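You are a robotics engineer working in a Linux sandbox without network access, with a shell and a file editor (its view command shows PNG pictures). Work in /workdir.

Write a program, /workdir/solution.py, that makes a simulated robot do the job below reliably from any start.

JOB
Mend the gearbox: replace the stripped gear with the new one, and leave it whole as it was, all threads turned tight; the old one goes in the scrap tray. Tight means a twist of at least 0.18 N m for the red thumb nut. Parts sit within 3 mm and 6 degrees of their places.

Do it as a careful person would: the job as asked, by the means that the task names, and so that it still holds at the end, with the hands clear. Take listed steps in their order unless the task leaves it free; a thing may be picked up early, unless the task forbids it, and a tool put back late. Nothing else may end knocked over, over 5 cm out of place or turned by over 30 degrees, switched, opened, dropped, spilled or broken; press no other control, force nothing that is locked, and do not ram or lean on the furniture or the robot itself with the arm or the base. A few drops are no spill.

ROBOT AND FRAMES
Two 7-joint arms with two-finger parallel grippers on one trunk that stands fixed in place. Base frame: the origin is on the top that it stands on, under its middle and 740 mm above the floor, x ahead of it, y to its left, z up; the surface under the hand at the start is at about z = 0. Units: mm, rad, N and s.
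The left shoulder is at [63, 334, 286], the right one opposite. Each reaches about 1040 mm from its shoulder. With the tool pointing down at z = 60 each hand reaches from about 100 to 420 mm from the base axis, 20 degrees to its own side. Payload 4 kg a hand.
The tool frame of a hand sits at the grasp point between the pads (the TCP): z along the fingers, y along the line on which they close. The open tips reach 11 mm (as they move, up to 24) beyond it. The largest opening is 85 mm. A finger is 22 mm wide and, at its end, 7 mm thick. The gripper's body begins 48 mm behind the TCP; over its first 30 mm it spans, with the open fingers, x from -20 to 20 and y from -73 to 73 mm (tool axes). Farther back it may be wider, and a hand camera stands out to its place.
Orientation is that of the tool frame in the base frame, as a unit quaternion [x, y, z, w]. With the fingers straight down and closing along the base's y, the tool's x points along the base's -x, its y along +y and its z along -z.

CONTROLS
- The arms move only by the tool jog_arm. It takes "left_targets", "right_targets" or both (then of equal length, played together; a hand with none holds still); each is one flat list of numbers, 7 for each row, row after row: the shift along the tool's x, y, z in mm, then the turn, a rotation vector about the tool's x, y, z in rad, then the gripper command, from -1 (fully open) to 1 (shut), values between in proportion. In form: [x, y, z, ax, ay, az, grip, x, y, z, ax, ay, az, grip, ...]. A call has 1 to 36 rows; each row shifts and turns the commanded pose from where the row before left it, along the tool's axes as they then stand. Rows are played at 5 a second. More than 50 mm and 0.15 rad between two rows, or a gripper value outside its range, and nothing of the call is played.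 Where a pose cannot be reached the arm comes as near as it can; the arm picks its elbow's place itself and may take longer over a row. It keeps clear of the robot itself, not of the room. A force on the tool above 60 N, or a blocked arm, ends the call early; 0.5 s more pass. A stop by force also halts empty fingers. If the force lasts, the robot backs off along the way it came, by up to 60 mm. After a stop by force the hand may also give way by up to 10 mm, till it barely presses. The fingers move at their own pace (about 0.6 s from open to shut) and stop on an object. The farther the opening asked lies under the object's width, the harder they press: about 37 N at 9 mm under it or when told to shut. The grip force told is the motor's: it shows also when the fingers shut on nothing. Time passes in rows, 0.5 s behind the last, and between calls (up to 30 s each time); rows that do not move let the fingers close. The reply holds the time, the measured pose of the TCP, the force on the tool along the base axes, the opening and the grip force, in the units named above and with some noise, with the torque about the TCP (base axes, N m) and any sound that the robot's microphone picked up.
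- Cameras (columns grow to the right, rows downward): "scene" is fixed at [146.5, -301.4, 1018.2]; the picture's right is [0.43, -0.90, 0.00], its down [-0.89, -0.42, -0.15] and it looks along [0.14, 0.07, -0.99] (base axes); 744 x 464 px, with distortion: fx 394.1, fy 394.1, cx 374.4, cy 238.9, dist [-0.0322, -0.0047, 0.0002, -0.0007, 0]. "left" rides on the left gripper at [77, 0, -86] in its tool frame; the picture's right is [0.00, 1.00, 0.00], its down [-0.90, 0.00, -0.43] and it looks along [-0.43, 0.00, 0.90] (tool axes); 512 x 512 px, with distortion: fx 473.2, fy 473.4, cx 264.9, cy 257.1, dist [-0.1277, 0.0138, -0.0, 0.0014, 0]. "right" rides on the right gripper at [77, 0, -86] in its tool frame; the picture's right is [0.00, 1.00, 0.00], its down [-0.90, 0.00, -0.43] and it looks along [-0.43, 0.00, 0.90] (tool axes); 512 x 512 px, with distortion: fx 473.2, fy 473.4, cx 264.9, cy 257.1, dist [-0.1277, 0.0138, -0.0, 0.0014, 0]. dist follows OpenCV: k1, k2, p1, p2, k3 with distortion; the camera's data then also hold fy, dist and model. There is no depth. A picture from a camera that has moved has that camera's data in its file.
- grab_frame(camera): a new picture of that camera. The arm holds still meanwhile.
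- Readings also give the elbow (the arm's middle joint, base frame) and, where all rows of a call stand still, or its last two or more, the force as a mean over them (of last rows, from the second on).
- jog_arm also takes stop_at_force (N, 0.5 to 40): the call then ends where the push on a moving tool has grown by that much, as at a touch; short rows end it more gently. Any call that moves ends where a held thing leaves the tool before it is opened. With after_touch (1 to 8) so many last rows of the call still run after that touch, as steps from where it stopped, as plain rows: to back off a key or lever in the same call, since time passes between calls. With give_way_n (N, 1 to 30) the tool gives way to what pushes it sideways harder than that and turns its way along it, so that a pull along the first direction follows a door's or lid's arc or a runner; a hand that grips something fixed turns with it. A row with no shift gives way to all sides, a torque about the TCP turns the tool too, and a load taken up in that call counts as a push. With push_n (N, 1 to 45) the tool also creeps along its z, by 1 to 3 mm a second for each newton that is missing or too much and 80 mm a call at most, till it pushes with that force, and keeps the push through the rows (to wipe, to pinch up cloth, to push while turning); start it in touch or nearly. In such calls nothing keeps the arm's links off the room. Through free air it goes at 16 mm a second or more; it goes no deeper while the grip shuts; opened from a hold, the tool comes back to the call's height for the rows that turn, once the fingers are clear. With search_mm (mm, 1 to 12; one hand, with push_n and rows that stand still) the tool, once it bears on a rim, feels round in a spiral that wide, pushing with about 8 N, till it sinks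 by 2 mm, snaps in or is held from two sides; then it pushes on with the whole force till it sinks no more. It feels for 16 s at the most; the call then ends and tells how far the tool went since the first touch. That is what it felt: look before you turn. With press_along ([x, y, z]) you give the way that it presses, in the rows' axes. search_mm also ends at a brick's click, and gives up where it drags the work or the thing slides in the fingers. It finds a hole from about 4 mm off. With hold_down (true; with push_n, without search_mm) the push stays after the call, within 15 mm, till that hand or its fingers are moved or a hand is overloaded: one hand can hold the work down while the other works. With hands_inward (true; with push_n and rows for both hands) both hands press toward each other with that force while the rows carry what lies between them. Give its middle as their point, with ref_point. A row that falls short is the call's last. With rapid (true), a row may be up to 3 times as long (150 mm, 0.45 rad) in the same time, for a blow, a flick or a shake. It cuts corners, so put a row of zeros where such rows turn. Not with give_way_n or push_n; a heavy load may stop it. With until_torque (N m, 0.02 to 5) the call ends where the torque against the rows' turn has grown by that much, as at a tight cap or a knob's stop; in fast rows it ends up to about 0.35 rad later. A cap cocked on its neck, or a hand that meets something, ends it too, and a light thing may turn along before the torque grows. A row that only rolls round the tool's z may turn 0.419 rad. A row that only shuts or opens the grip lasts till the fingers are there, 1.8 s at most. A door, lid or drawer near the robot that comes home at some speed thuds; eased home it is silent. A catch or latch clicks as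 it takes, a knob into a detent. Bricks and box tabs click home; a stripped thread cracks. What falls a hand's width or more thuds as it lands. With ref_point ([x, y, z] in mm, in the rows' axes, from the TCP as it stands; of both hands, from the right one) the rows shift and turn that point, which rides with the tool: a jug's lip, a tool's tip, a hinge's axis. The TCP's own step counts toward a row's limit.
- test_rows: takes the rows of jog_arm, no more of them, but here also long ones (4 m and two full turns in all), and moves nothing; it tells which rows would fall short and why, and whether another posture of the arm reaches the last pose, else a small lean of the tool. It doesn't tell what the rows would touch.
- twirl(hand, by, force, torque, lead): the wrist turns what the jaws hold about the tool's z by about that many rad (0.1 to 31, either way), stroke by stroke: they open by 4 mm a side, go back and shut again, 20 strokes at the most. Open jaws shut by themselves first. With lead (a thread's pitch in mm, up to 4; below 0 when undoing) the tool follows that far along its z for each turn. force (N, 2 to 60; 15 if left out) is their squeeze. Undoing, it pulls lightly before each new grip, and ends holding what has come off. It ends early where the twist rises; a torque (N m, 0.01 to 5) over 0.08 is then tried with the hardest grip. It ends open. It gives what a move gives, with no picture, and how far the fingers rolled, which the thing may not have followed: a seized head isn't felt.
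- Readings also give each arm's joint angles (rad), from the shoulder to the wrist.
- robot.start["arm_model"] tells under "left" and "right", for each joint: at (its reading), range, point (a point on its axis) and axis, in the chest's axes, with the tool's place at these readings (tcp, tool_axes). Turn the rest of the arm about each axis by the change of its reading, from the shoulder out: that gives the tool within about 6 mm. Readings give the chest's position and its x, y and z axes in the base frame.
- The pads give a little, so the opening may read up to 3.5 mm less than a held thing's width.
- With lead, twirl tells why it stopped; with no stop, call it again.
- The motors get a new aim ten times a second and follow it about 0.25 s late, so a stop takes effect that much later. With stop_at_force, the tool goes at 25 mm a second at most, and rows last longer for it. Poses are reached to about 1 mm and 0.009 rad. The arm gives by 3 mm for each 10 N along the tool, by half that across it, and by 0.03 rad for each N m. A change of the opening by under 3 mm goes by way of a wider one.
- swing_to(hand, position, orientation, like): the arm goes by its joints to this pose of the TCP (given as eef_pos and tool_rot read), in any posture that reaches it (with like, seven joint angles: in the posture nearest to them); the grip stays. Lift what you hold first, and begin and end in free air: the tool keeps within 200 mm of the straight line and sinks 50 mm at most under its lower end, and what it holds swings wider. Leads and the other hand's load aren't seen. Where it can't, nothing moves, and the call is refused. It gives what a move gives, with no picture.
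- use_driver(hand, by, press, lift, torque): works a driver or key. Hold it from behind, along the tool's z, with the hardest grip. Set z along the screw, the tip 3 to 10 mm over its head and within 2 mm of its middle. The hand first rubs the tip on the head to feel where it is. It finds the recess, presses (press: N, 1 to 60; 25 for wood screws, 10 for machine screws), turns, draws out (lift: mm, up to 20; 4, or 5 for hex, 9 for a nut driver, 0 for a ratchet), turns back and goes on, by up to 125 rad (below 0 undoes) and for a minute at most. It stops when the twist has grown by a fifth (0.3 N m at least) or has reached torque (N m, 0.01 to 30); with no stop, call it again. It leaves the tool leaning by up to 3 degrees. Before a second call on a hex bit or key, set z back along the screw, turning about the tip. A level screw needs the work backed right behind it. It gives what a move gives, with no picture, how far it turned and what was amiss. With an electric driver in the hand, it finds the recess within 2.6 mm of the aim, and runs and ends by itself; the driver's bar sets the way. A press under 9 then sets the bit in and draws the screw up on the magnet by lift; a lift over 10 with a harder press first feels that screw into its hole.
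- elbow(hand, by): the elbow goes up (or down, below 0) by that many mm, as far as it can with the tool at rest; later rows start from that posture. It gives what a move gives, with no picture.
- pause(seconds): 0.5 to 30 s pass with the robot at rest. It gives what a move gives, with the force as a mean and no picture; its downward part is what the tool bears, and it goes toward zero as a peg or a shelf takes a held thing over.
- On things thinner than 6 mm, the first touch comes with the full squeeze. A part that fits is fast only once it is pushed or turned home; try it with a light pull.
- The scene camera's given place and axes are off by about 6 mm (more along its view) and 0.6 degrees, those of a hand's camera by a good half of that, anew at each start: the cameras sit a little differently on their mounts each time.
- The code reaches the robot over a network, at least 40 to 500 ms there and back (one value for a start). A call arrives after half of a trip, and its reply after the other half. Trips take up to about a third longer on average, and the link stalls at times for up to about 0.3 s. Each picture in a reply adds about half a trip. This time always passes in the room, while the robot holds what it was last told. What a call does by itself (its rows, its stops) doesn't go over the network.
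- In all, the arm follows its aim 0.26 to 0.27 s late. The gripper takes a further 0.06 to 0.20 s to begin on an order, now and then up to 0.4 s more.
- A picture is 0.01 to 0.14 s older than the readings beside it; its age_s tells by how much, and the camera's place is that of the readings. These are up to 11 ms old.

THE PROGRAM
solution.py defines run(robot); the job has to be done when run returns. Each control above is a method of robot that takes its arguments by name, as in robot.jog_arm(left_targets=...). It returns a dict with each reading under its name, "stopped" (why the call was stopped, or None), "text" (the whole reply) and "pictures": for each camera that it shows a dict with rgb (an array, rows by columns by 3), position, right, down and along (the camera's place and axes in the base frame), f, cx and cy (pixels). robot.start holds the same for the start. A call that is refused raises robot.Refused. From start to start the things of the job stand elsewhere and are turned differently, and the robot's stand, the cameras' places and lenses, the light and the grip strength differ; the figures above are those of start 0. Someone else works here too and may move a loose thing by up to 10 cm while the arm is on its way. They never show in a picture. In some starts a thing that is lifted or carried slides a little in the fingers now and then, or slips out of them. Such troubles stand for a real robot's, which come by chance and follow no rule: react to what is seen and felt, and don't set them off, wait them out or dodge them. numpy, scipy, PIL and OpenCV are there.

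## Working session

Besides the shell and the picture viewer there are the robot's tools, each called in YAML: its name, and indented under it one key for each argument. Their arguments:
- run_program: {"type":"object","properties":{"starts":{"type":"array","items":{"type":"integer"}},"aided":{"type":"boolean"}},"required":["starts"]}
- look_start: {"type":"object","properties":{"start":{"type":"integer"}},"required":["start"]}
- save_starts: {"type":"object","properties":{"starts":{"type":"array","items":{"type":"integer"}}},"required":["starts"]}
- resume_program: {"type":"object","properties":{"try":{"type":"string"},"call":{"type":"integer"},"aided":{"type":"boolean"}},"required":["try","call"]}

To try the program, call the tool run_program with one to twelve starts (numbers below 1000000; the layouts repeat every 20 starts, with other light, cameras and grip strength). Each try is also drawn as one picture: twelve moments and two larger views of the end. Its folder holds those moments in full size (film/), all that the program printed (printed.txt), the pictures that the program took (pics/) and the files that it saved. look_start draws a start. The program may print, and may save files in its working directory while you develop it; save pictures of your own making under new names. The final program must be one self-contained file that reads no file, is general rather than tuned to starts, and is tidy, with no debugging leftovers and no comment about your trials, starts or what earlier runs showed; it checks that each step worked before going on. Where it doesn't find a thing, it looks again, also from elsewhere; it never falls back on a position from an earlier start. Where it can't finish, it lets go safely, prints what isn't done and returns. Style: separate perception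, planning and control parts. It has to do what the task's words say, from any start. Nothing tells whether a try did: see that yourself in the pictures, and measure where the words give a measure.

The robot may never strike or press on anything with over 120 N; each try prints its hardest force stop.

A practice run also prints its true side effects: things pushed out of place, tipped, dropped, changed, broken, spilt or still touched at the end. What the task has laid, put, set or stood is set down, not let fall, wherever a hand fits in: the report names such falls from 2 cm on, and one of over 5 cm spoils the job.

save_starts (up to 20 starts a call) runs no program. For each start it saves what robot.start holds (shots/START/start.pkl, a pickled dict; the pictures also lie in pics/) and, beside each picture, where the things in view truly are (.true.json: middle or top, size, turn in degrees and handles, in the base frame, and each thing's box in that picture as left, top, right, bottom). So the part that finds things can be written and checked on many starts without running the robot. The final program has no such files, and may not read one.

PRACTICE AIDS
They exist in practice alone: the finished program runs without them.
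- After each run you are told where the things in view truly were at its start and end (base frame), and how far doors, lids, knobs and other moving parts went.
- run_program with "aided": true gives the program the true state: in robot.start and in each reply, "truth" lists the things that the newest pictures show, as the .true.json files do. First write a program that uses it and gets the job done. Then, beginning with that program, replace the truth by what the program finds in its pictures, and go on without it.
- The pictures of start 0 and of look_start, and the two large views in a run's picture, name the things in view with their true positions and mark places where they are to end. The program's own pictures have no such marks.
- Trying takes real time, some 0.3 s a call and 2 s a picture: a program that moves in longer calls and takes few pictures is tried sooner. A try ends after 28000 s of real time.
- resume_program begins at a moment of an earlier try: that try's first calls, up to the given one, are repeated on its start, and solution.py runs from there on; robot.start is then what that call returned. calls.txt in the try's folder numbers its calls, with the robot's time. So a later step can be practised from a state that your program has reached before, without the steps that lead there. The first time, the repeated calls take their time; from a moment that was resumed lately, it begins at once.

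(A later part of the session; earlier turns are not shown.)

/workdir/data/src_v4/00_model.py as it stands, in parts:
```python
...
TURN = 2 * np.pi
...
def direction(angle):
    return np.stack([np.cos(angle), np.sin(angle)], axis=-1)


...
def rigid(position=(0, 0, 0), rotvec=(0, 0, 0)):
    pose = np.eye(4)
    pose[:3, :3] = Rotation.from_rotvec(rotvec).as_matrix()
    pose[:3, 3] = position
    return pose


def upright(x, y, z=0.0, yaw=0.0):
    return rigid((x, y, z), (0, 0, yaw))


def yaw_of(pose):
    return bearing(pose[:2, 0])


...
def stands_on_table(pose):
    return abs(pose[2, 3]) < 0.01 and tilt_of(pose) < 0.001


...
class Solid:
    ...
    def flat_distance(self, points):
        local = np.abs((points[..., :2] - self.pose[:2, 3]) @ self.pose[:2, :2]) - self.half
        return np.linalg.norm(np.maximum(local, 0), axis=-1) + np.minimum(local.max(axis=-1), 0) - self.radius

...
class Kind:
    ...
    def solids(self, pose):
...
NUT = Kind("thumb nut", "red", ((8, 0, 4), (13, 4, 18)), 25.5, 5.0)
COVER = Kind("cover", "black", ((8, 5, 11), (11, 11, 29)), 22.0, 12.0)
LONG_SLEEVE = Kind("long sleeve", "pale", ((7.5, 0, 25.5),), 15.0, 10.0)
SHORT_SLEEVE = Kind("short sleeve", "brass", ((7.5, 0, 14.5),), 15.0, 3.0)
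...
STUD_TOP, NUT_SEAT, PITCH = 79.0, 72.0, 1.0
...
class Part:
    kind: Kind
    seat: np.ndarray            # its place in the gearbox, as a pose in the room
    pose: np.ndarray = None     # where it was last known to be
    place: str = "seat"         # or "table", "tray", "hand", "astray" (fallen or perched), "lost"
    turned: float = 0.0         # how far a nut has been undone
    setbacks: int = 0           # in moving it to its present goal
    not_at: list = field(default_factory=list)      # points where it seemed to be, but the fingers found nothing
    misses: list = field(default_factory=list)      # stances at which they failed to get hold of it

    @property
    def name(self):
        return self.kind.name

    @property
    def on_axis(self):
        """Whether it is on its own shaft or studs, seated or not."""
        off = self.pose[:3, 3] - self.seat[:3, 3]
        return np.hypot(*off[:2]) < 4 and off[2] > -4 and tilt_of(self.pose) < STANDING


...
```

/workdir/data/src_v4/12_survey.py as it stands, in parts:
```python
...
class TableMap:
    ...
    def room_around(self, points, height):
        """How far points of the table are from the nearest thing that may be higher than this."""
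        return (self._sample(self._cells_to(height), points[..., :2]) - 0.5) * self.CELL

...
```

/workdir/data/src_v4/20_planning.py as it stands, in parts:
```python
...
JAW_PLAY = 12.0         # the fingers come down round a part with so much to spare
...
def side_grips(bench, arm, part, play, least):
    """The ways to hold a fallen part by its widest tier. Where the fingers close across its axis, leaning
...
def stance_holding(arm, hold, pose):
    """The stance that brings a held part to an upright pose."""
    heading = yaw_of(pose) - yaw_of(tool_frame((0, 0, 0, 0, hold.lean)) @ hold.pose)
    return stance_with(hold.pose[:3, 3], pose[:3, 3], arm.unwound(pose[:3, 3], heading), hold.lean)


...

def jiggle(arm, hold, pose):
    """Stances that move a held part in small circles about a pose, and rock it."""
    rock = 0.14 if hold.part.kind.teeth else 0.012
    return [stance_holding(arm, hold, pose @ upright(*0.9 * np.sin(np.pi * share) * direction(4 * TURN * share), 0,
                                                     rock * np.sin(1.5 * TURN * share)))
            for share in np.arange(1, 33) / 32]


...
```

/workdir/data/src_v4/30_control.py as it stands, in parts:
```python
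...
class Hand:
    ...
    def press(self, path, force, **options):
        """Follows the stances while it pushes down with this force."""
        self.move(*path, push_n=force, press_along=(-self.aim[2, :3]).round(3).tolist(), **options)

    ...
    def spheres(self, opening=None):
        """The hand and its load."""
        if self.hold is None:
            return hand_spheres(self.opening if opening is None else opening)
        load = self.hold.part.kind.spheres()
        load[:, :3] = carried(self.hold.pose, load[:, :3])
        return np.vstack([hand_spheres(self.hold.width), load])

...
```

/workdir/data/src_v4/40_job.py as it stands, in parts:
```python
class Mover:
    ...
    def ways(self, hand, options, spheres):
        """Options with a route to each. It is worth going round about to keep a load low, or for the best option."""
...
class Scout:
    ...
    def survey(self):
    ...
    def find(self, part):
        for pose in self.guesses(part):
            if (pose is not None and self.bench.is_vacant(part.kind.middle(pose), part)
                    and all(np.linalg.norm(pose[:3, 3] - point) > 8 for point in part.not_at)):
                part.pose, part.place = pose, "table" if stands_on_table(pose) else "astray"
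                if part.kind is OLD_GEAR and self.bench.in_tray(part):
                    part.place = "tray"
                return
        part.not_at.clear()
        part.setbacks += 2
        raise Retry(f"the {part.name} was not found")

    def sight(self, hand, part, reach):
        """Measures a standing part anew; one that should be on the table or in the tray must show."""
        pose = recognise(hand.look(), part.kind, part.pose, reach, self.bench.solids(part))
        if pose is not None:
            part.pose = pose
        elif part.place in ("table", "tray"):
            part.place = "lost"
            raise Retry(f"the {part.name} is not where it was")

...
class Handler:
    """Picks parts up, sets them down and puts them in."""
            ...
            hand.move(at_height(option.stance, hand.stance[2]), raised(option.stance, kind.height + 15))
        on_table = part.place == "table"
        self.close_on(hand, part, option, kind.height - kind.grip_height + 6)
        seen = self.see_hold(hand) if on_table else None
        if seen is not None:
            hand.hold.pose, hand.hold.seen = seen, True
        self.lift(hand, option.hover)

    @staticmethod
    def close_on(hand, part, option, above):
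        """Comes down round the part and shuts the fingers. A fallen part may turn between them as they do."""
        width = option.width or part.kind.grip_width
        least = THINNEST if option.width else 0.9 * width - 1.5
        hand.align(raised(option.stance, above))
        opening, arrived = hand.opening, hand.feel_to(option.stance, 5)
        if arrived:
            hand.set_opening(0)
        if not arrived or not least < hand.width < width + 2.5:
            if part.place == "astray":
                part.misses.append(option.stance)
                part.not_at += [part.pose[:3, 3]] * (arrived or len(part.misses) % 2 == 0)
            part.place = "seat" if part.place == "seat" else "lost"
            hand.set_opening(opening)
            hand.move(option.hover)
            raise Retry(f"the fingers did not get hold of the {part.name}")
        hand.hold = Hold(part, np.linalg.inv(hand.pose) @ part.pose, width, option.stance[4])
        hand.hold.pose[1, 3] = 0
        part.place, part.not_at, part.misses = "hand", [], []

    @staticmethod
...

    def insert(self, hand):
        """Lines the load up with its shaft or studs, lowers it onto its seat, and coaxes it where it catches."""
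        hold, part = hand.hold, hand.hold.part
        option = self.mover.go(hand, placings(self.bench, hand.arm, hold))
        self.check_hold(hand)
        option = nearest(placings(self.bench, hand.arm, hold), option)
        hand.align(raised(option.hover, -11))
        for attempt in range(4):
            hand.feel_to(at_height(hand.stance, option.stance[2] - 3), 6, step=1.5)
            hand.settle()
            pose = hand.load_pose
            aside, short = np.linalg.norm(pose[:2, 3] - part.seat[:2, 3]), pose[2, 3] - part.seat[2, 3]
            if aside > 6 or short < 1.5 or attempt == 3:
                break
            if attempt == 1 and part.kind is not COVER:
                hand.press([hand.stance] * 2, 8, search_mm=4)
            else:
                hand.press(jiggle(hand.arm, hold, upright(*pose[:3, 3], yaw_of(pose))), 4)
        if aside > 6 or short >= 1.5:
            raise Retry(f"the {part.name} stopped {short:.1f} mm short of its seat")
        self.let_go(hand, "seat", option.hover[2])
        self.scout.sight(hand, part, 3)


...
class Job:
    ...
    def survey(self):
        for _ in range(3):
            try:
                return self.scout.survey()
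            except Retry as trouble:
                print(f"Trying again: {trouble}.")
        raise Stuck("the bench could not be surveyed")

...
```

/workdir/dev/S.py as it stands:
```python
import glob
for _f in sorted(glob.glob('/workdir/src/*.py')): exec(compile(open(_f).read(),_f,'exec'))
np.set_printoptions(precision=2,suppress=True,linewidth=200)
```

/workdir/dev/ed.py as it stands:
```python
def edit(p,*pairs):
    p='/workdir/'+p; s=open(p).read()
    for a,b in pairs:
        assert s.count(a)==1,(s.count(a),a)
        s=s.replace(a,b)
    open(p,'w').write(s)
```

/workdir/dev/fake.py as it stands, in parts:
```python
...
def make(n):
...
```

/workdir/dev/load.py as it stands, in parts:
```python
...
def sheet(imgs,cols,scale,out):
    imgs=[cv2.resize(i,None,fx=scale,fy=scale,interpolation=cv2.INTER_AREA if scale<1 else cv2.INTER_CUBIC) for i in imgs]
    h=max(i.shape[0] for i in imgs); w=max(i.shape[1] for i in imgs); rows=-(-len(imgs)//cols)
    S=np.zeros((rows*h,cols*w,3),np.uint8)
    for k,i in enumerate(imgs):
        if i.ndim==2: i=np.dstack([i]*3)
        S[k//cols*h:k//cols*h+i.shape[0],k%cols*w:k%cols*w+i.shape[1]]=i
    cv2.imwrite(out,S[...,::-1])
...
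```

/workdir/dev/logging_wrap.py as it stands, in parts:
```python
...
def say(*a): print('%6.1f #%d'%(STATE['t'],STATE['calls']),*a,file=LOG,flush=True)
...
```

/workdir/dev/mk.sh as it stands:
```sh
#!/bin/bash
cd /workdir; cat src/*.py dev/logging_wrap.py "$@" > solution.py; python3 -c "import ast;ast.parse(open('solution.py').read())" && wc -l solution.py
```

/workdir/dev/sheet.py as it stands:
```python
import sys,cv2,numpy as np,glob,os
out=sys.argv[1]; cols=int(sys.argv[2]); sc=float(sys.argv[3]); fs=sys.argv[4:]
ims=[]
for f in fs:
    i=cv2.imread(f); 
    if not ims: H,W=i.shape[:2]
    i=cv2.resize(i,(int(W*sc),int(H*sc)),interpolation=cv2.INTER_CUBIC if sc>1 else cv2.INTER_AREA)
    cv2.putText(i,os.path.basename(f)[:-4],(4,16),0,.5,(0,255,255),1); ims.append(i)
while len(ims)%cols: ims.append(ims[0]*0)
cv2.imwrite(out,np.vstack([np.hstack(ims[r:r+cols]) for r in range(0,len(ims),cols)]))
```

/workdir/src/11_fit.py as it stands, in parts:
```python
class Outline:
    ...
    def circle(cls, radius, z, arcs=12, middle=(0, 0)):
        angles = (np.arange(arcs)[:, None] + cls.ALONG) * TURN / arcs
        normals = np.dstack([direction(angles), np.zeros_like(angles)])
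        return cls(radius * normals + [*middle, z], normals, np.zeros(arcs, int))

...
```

```bash
cd /workdir; P=data/030_start111; python3 dev/sheet.py /tmp/a.png 6 0.55 $P/807_left.png $P/817_left.png $P/831_left.png $P/850_left.png $P/908_left.png $P/911_left.png $P/928_left.png $P/933_left.png $P/945_left.png $P/950_left.png $P/953_left.png $P/966_left.png $P/977_left.png $P/981_left.png $P/994_left.png $P/1080_left.png $P/1091_left.png $P/1105_left.png; grep -n "" $P/calls.txt | sed -n '908,935p' | cut -d: -f2 | tr '\n' ';'
```

```text
908 1486.5 s jog_arm;909 1489.7 s jog_arm;910 1490.8 s jog_arm;911 1492.1 s jog_arm;912 1493.3 s pause;913 1494.6 s pause;914 1494.8 s grab_frame;915 1495.4 s test_rows;916 1497.4 s jog_arm;917 1498.6 s pause;918 1498.8 s grab_frame;919 1500.1 s jog_arm;920 1501.3 s pause;921 1501.5 s grab_frame;922 1502.8 s jog_arm;923 1503.7 s jog_arm;924 1504.9 s pause;925 1506.1 s pause;926 1507.0 s jog_arm;927 1508.2 s pause;928 1510.0 s jog_arm;929 1511.1 s jog_arm;930 1512.3 s pause;931 1512.6 s grab_frame;932 1517.1 s jog_arm;933 1517.3 s test_rows;934 1519.6 s jog_arm;935 1519.9 s test_rows;
```

View /tmp/a.png

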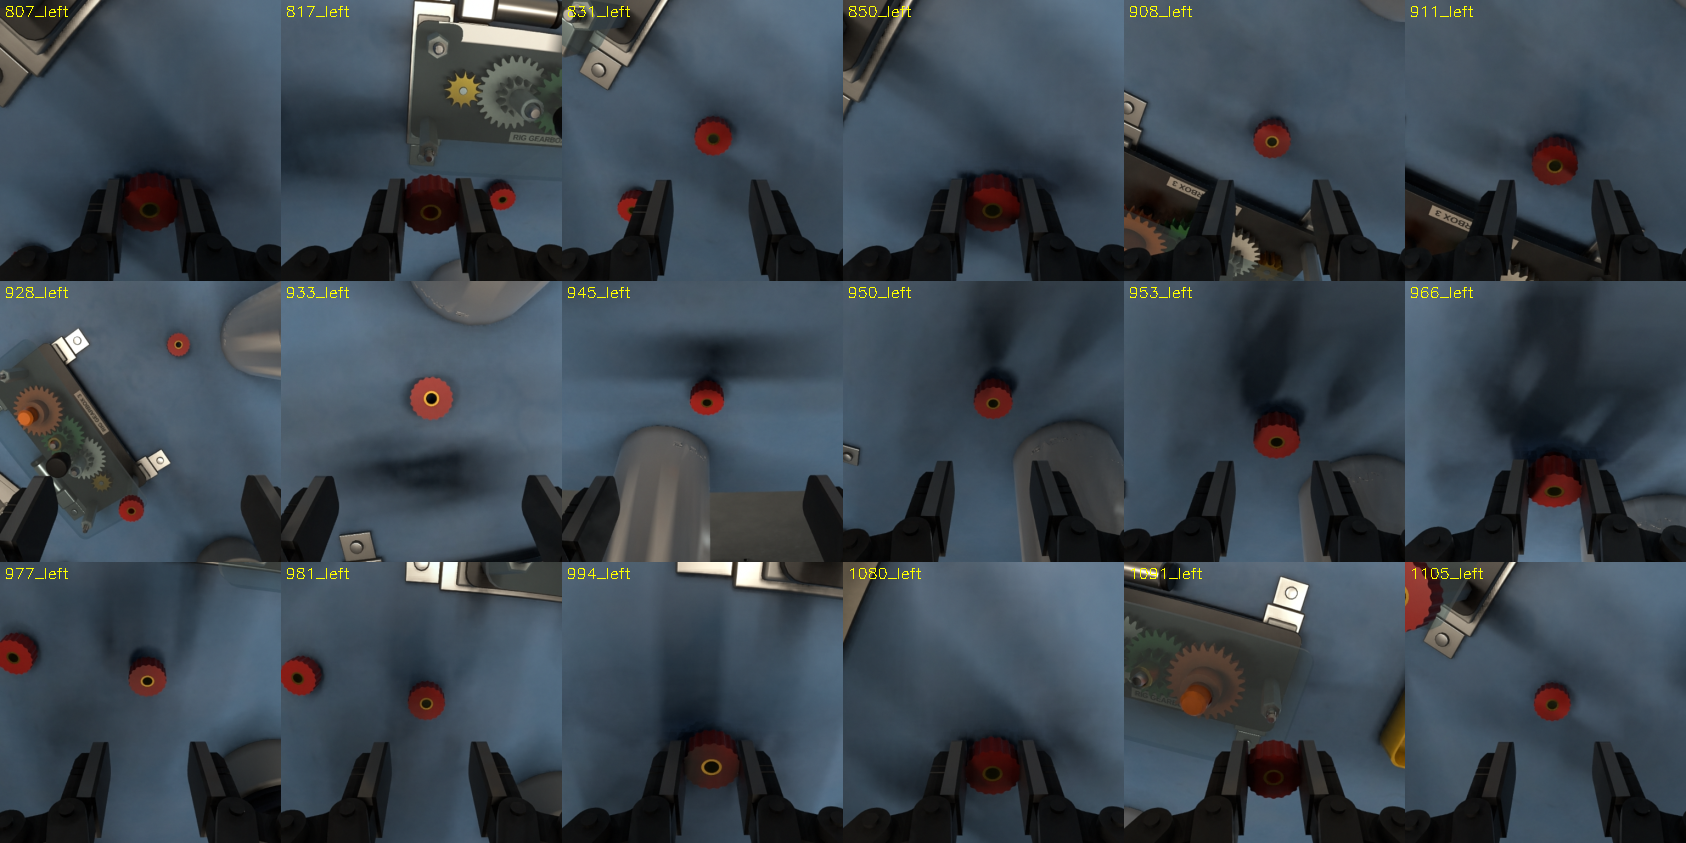

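```bash
cd /workdir/dev; python3 - <<'E'
from ed import edit
edit('src/00_model.py',
('''    setbacks: int = 0           # in moving it to its present goal
''','''    setbacks: int = 0           # in moving it to its present goal
    faint: bool = False         # whether a look has missed it although it stood where it should
'''))
edit('src/20_planning.py',
('''def jiggle(arm, hold, pose):
    """Stances that move a held part in small circles about a pose, and rock it."""
''','''def jiggle(arm, hold, pose, radius):
    """Stances that move a held part in circles of up to this radius about a pose, and rock it."""
'''),
('''    return [stance_holding(arm, hold, pose @ upright(*0.9 * np.sin(np.pi * share) * direction(4 * TURN * share), 0,
''','''    return [stance_holding(arm, hold, pose @ upright(*radius * np.sin(np.pi * share) * direction(4 * TURN * share), 0,
'''))
edit('src/40_job.py',
('''                part.pose, part.place = pose, "table" if stands_on_table(pose) else "astray"
''','''                part.faint = np.linalg.norm((pose - part.pose)[:3, 3]) < 3
                part.pose, part.place = pose, "table" if stands_on_table(pose) else "astray"
'''),
('''        elif part.place in ("table", "tray"):
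''','''        elif part.place in ("table", "tray") and not part.faint:
'''),
('''        part.place, part.not_at, part.misses = "hand", [], []
''','''        part.place, part.faint, part.not_at, part.misses = "hand", False, [], []
'''),
('''    def insert(self, hand):
''','''    @staticmethod
    def coax(hand, attempt):
        """Works a load that has caught, under a light push. A cover on top of its studs gets ever wider circles."""
        part, pose = hand.hold.part, hand.load_pose
        if part.kind is not COVER and attempt == 1:
            hand.press([hand.stance] * 2, 8, search_mm=4)
        elif part.kind is COVER and pose[2, 3] > STUD_TOP - 4:
            middle = upright(*part.seat[:2, 3], pose[2, 3], yaw_of(pose))
            hand.press(jiggle(hand.arm, hand.hold, middle, 1.0 + 0.5 * attempt), 4)
        else:
            hand.press(jiggle(hand.arm, hand.hold, upright(*pose[:3, 3], yaw_of(pose)), 0.9), 4)

    def insert(self, hand):
'''),
('''            if attempt == 1 and part.kind is not COVER:
                hand.press([hand.stance] * 2, 8, search_mm=4)
            else:
                hand.press(jiggle(hand.arm, hold, upright(*pose[:3, 3], yaw_of(pose))), 4)
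''','''            self.coax(hand, attempt)
'''))
E
cat inject.py; cat lg.py
```

```text
_travel=Hand.travel; RNG={}; DROPS={}
P_DROP=lambda kind: 0.12 if kind is NUT else 0.15 if kind is COVER else 0.25
def travel(self,up,across,opening=None):
    if 'r' not in RNG: RNG['r']=np.random.default_rng(int(self.robot.start['pictures']['scene']['rgb'].sum()))
    rng=RNG['r']; h=self.hold
    if h is None or 'turn_over' in STATE['tag'] or 'put_aside' in STATE['tag'] or DROPS.get((id(h.part),len(STATE['job'].steps_left))) or rng.random()>P_DROP(h.part.kind): return _travel(self,up,across,opening)
    DROPS[id(h.part),len(STATE['job'].steps_left)]=1
    steps=self.steps(up)+self.steps(across,start=up[-1]); k=int(rng.integers(0,len(steps)))
    self.play(steps[:k]+[(s,h.width+9) for s,_ in steps[k:k+2]])
    say('INJECT',h.part.name,'row',k,'of',len(steps),'at',self.pose[:3,3],'in box',carried(np.linalg.inv(STATE['job'].bench.box),self.pose[:3,3]))
    self.set_opening(0)
Hand.travel=travel
_find=Scout.find
def find(self,part):
    try: _find(self,part)
    finally: say('      find result',tr(part.kind,part.pose[:3,3]),'mine',part.kind.middle(part.pose),'t%.0f'%np.degrees(tilt_of(part.pose)))
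Scout.find=find
"""digest of the logs of a run: only what is out of the ordinary"""
import sys,glob,re,os
for d in sorted(glob.glob(f'/workdir/runs/{sys.argv[1]}_start*'),key=lambda d:int(d.split('start')[1])):
    if len(sys.argv)>2 and d.split('start')[1] not in sys.argv[2:]: continue
    if not os.path.exists(d+'/log.txt'): print(d,'no log'); continue
    print('==',os.path.basename(d)); L=open(d+'/log.txt').read().split('\n'); last=''
    for l in L:
        odd=any(k in l for k in ('RAISED','UNSEEN','press','find ','find_on','locate','turn_over','put_aside','find_tray','False','sound','left the tool','short by','Error','main ','File','INJECT'))
        m=re.search(r'(seen|hold) .* d \[ *(\S+) +(\S+) *\]',l)
        if m and max(abs(float(m.group(2))),abs(float(m.group(3))))>(2.5 if m.group(1)=='seen' else 1.1): odd=True
        if 'reply' in l and 'touch' not in l and 'torque grew' not in l: odd=True
        if 'twists' in l:
            v=[float(x.split('(')[0]) for x in l.split('twists')[1].split('turned')[0].split()]
            if not v or max(v)<0.29: odd=True
        if 'test_rows' in l: odd=False
        if 'locate new gear' in l and float(l.split()[0])<450 and 'None' not in l: odd=False
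        if 'RAISED' in l:
            e=l.split('RAISED')[1]
            if e==last: continue
            last=e
        else: last=''
        if odd: print(re.sub(r' +',' ',l)[:200])
```

```bash
cd /workdir/dev; cat > r10.py <<'E'
from fake import *
def study(n):
    F,J,d=make(n); B=J.bench; J.survey(); rng=np.random.default_rng(n)
    for p in B.parts:
        if p.kind in (NUT,COVER,LONG_SLEEVE,SHORT_SLEEVE): p.place='hand'
    part=B.part(LONG_SLEEVE); k=5
    im=cv2.resize(cv2.applyColorMap((B.map.height/288*255).astype(np.uint8),cv2.COLORMAP_BONE),None,fx=k,fy=k,interpolation=0)
    X=np.moveaxis(np.indices(im.shape[:2]),0,-1)/k*8+B.map.CORNER-4
    for sol in B.solids(): im[np.abs(sol.flat_distance(X))<1.5]=(255,200,0)
    cnt=[0,0,0]
    while sum(cnt)<110:
        xy=B.box[:2,3]+rng.uniform(-300,300,2)
        if np.linalg.norm(xy-B.box[:2,3])>300 or xy[0]<0: continue
        room=min(s.flat_distance(xy) for s in B.solids(part)); mr=B.map.room_around(xy[None],0)[0]
        if room<9 or (min(room,mr)>50 and rng.random()<.85) or (mr<0 and room>60): continue
        part.pose=upright(*xy,7.5,rng.uniform(0,7))@rigid(rotvec=(0,np.pi/2,0))@upright(0,0,-12.75); part.place='astray'; r=2
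        for i,(play,least) in enumerate(((JAW_PLAY,1.),(5.,-3.))):
            for h in J.hands:
                o=side_grips(B,h.arm,part,play,least)
                if o and next(J.mover.ways(h,o,h.spheres(o[0].width+play)),None): r=i; break
            if r<2: break
        cnt[r]+=1; cv2.circle(im,tuple(((xy[::-1]-B.map.CORNER[::-1]+4)/8*k).astype(int).tolist()),3,[(0,220,0),(0,220,255),(0,0,255)][r],-1)
    print(n,cnt,flush=True); c=((B.box[:2,3]-B.map.CORNER)/8*k).astype(int)
    return im[max(c[0]-230,0):c[0]+230,c[1]-260:c[1]+260][::-1,::-1]
sheet([study(int(n)) for n in sys.argv[2:]],2,1.0,sys.argv[1])
E
(timeout 550 python3 r10.py /tmp/o1.png 0 1 > /tmp/g1.txt 2>&1 &) ; timeout 550 python3 r10.py /tmp/o2.png 8 9 > /tmp/g2.txt 2>&1; while pgrep -f r10.py >/dev/null; do sleep 3; done; cat /tmp/g1.txt /tmp/g2.txt; python3 -c "
import cv2,numpy as np
cv2.imwrite('/tmp/a.png',np.vstack([cv2.imread('/tmp/o1.png'),cv2.imread('/tmp/o2.png')]))"
```

```text
0 [100, 1, 9]
1 [102, 1, 7]
8 [99, 4, 7]
9 [88, 7, 15]
```

View /tmp/a.png

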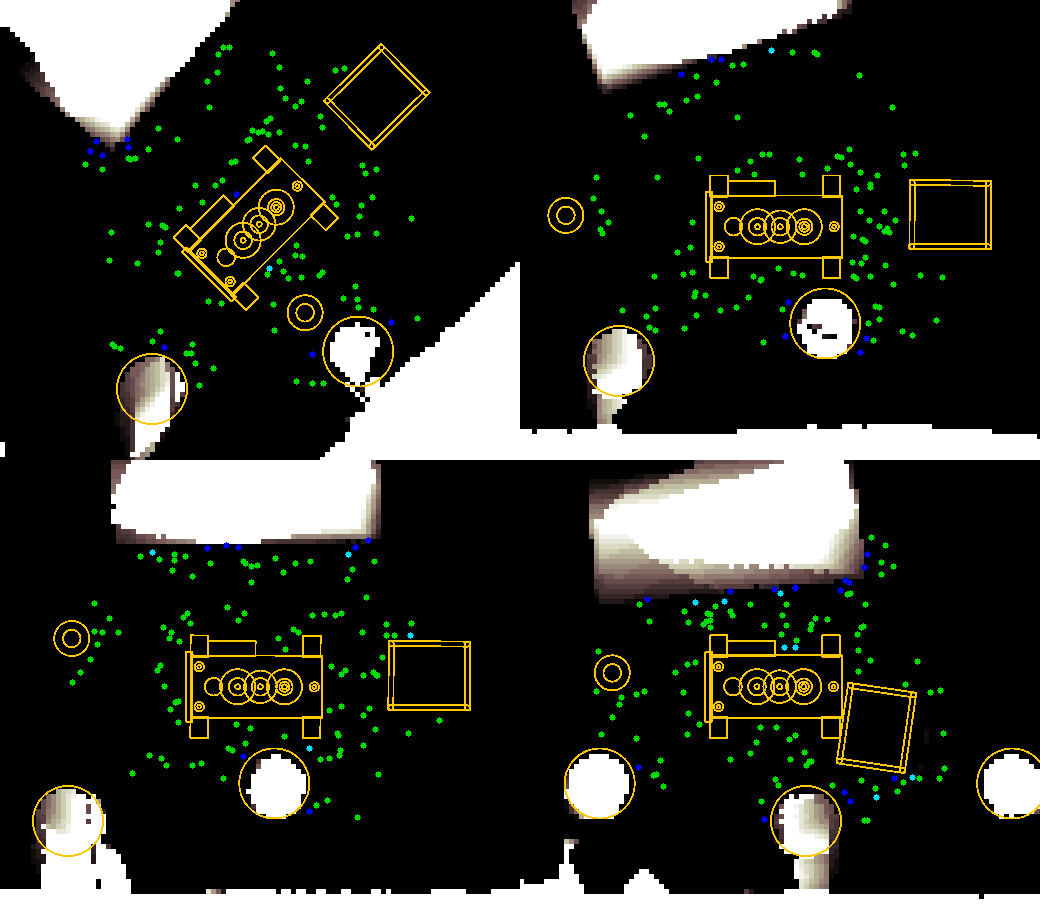

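```bash
cd /workdir/data; python3 - <<'E'
import glob,re
for f in sorted(glob.glob('r02[3-9]/*.txt')+glob.glob('runs/*.txt')):
    if 'calls' in f or 'printed' in f: continue
    L=open(f).read().split('\n')
    for i,l in enumerate(L):
        if 'reply' in l and ('left the' in l or 'slipped' in l) and not any('INJECT' in x for x in L[max(0,i-3):i+3]):
            nxt=[x for x in L[i+1:i+4] if 'RAISED' in x]; fr=[x for x in L[i+1:i+60] if re.search(r'\sfind [a-z ]+<',x)]
            print(os.path.basename(f) if 0 else f[-16:-4],re.sub(r' +',' ',l)[6:60],'|',re.sub(r' +',' ',nxt[0])[11:60] if nxt else '','|',re.sub(r' +',' ',fr[0])[12:90] if fr else '')
E
```

```text
/024_start13  #278 reply [ 439.5 -137.1 321.7] F [ 0.2 0.2 -4. ] w  |  park right 0.00 RAISED Retry('the thumb nut is n | find thumb nut<astray pose[247.8 240.1 72. ] y-90.0 t0.0> -> None
/024_start15  #337 reply [ 343.9 -208.8 97.3] F [ 0.4 -0.3 0. ] w 0 |  park left 0.00 [] RAISED Retry('the long sleeve  | find long sleeve<table pose[ 319.8 -212.2 0. ] y0.0 t0.0> -> None
/024_start15  #606 reply [ 348.2 -170.4 130. ] F [-3.8 -2.2 0.2] w  |  insert left RAISED Retry('the orange gear is not | find orange gear<table pose[429.2 -42.4 0. ] y-1.5 t0.0> -> None
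4/024_start7  #449 reply [173. 116.8 126. ] F [ 2.6 -0.3 1.4] w 0.2 |  insert right RAISED Retry('the new gear is not i | find new gear<table pose[ 58.6 179.8 0. ] y59.7 t0.0> -> None
/025_start13  #600 reply [265.7 25.8 144.7] F [0.1 0.1 0.7] w 0.2 s |  insert right RAISED Retry('the orange gear is no | find orange gear<astray pose[309.6 -96.2 29. ] y-168.2 t122.6> -> None
/026_start23  #194 reply [222.7 -63.4 100.9] F [0.8 0.1 0.9] w 0.2  |  park left 0.00 RAISED Retry('the thumb nut is no | find thumb nut<astray pose[372. -90.2 17.2] y-0.0 t180.0> -> None
/026_start25  #598 reply [ 317.3 -102.3 147.1] F [-2.6 -1.1 -0.2] w |  insert left RAISED Retry('the orange gear is not | find orange gear<table pose[377.8 21.8 0. ] y0.9 t0.0> -> None
/026_start28  #347 reply [ 215.2 -290.1 133.1] F [1. 0.2 0.6] w 0.0 |  pick_up left cover<hand pose[ 215.5 -289.9 66.9] | find cover<astray pose[ 214.4 -289.7 66.9] y-89.8 t0.0> -> None
/026_start28  #542 reply [ 369.4 -379. 97.7] F [ 0.3 -0.1 0.3] w 0. |  scrap right RAISED Retry('the stripped gear is n | find stripped gear<table pose[ 378.5 -319. 0. ] y9.0 t0.0> -> None
/026_start28  #883 reply [487.2 78.2 74.9] F [ 0.2 -0.4 -0.7] w 0.0 |  pick_up left cover<hand pose[488.2 78.9 0. ] y14 | find cover<table pose[490.3 76.2 0. ] y148.1 t0.0> -> None
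/026_start28  #935 reply [412.8 67.1 137.1] F [ 0.5 -0.4 0.1] w 0.0 |  insert left RAISED Retry('the cover is not in th | find cover<table pose[436.9 97.7 0. ] y145.3 t0.0> -> None
/026_start33  #618 reply [356.1 -89.3 129.8] F [-0.2 0.6 0.3] w 0.0 |  insert right RAISED Retry('the green gear is not | find green gear<table pose[463. -79.1 0. ] y-13.2 t0.0> -> None
/027_start45  #292 reply [295. -64.4 99. ] F [ 0.3 -0.3 0. ] w 0.0  |  park left 0.00 RAISED Retry('the thumb nut is no | find thumb nut<astray pose[206.6 -35.6 17.4] y0.0 t180.0> -> None
/027_start45  #2133 reply [559. 63.4 103.5] F [-0.6 -0.3 0.1] w 0.0 | 3 park left 0.00 RAISED Retry('the cover is not i | 
/027_start54  #305 reply [223.5 11.5 102.3] F [ 0.1 0.4 -0.2] w 0.3 |  park left 0.24 RAISED Retry('the thumb nut is no | find thumb nut<table pose[235.7 -43.1 0. ] y0.0 t0.0> -> None
/027_start54  #719 reply [465.7 -4.4 97.5] F [ 0.5 -0.3 1.3] w 0.0  |  pick_up left green gear<hand pose[466.1 -3.9 5.9 | find green gear<astray pose[465.8 -4.2 5.9] y2.6 t0.0> -> None
/027_start59  #705 reply [ 389.5 -325.8 98.5] F [-1.4 -0.8 1. ] w 0 |  pick_up right orange gear<hand pose[ 390.9 -327. | find orange gear<table pose[ 392.8 -326.5 0. ] y5.9 t0.0> -> None
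/029_start62  #370 reply [214.6 78.9 106. ] F [0.4 0.2 0.2] w 0.0 s |  pick_up right long sleeve<hand pose[214.9 78.9 4 | find long sleeve<astray pose[214.8 78.1 41. ] y-90.0 t0.0> -> None
s/013_start0  #309 reply [ 180. -107.4 163.4] F [ 0.6 -0.4 0. ] w 0 |  set_down left . table RAISED Retry('the left arm | 
/015_start11  #299 reply [ 264.9 -173.3 130.5] F [ 0.8 -1.1 2.9] w  |  set_down left . table RAISED Retry('the left arm | 
s/015_start5  #197 reply [272.1 7.4 99.7] F [ 0.1 -0.8 1.1] w 0.0 s |  | 
```

```bash
cd /workdir; cat > dev/inject2.py <<'E'

_check=Handler.check_hold; OFF={}
def check_hold(self,hand):
    _check(self,hand)
    if hand.hold.part.kind is COVER and not OFF:
        a=RNG['r'].uniform(0,TURN); r=RNG['r'].uniform(1.0,2.2); OFF[1]=1
        hand.hold.pose=rigid((*r*direction(a),0))@hand.hold.pose; say('INJECT cover offset %.1f at %.0f'%(r,np.degrees(a)))
Handler.check_hold=check_hold
E
cd dev; python3 fake.py /tmp/o1.png 0 | cut -c1-120; cd ..; rm -rf data/src_v5; cp -r src data/src_v5; dev/mk.sh dev/watch.py dev/inject.py dev/inject2.py; rm -rf runs/02[0-9]_* runs/01*_* runs/00*_*
```

```text
0 left sim 993 calls 534 cpu 18 |thu l ^137>ta |thu l ^137>ta |thu l ^137>ta |cov l ^137>ta |lon l ^127>ta |sho l ^120>t
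2335 solution.py
```

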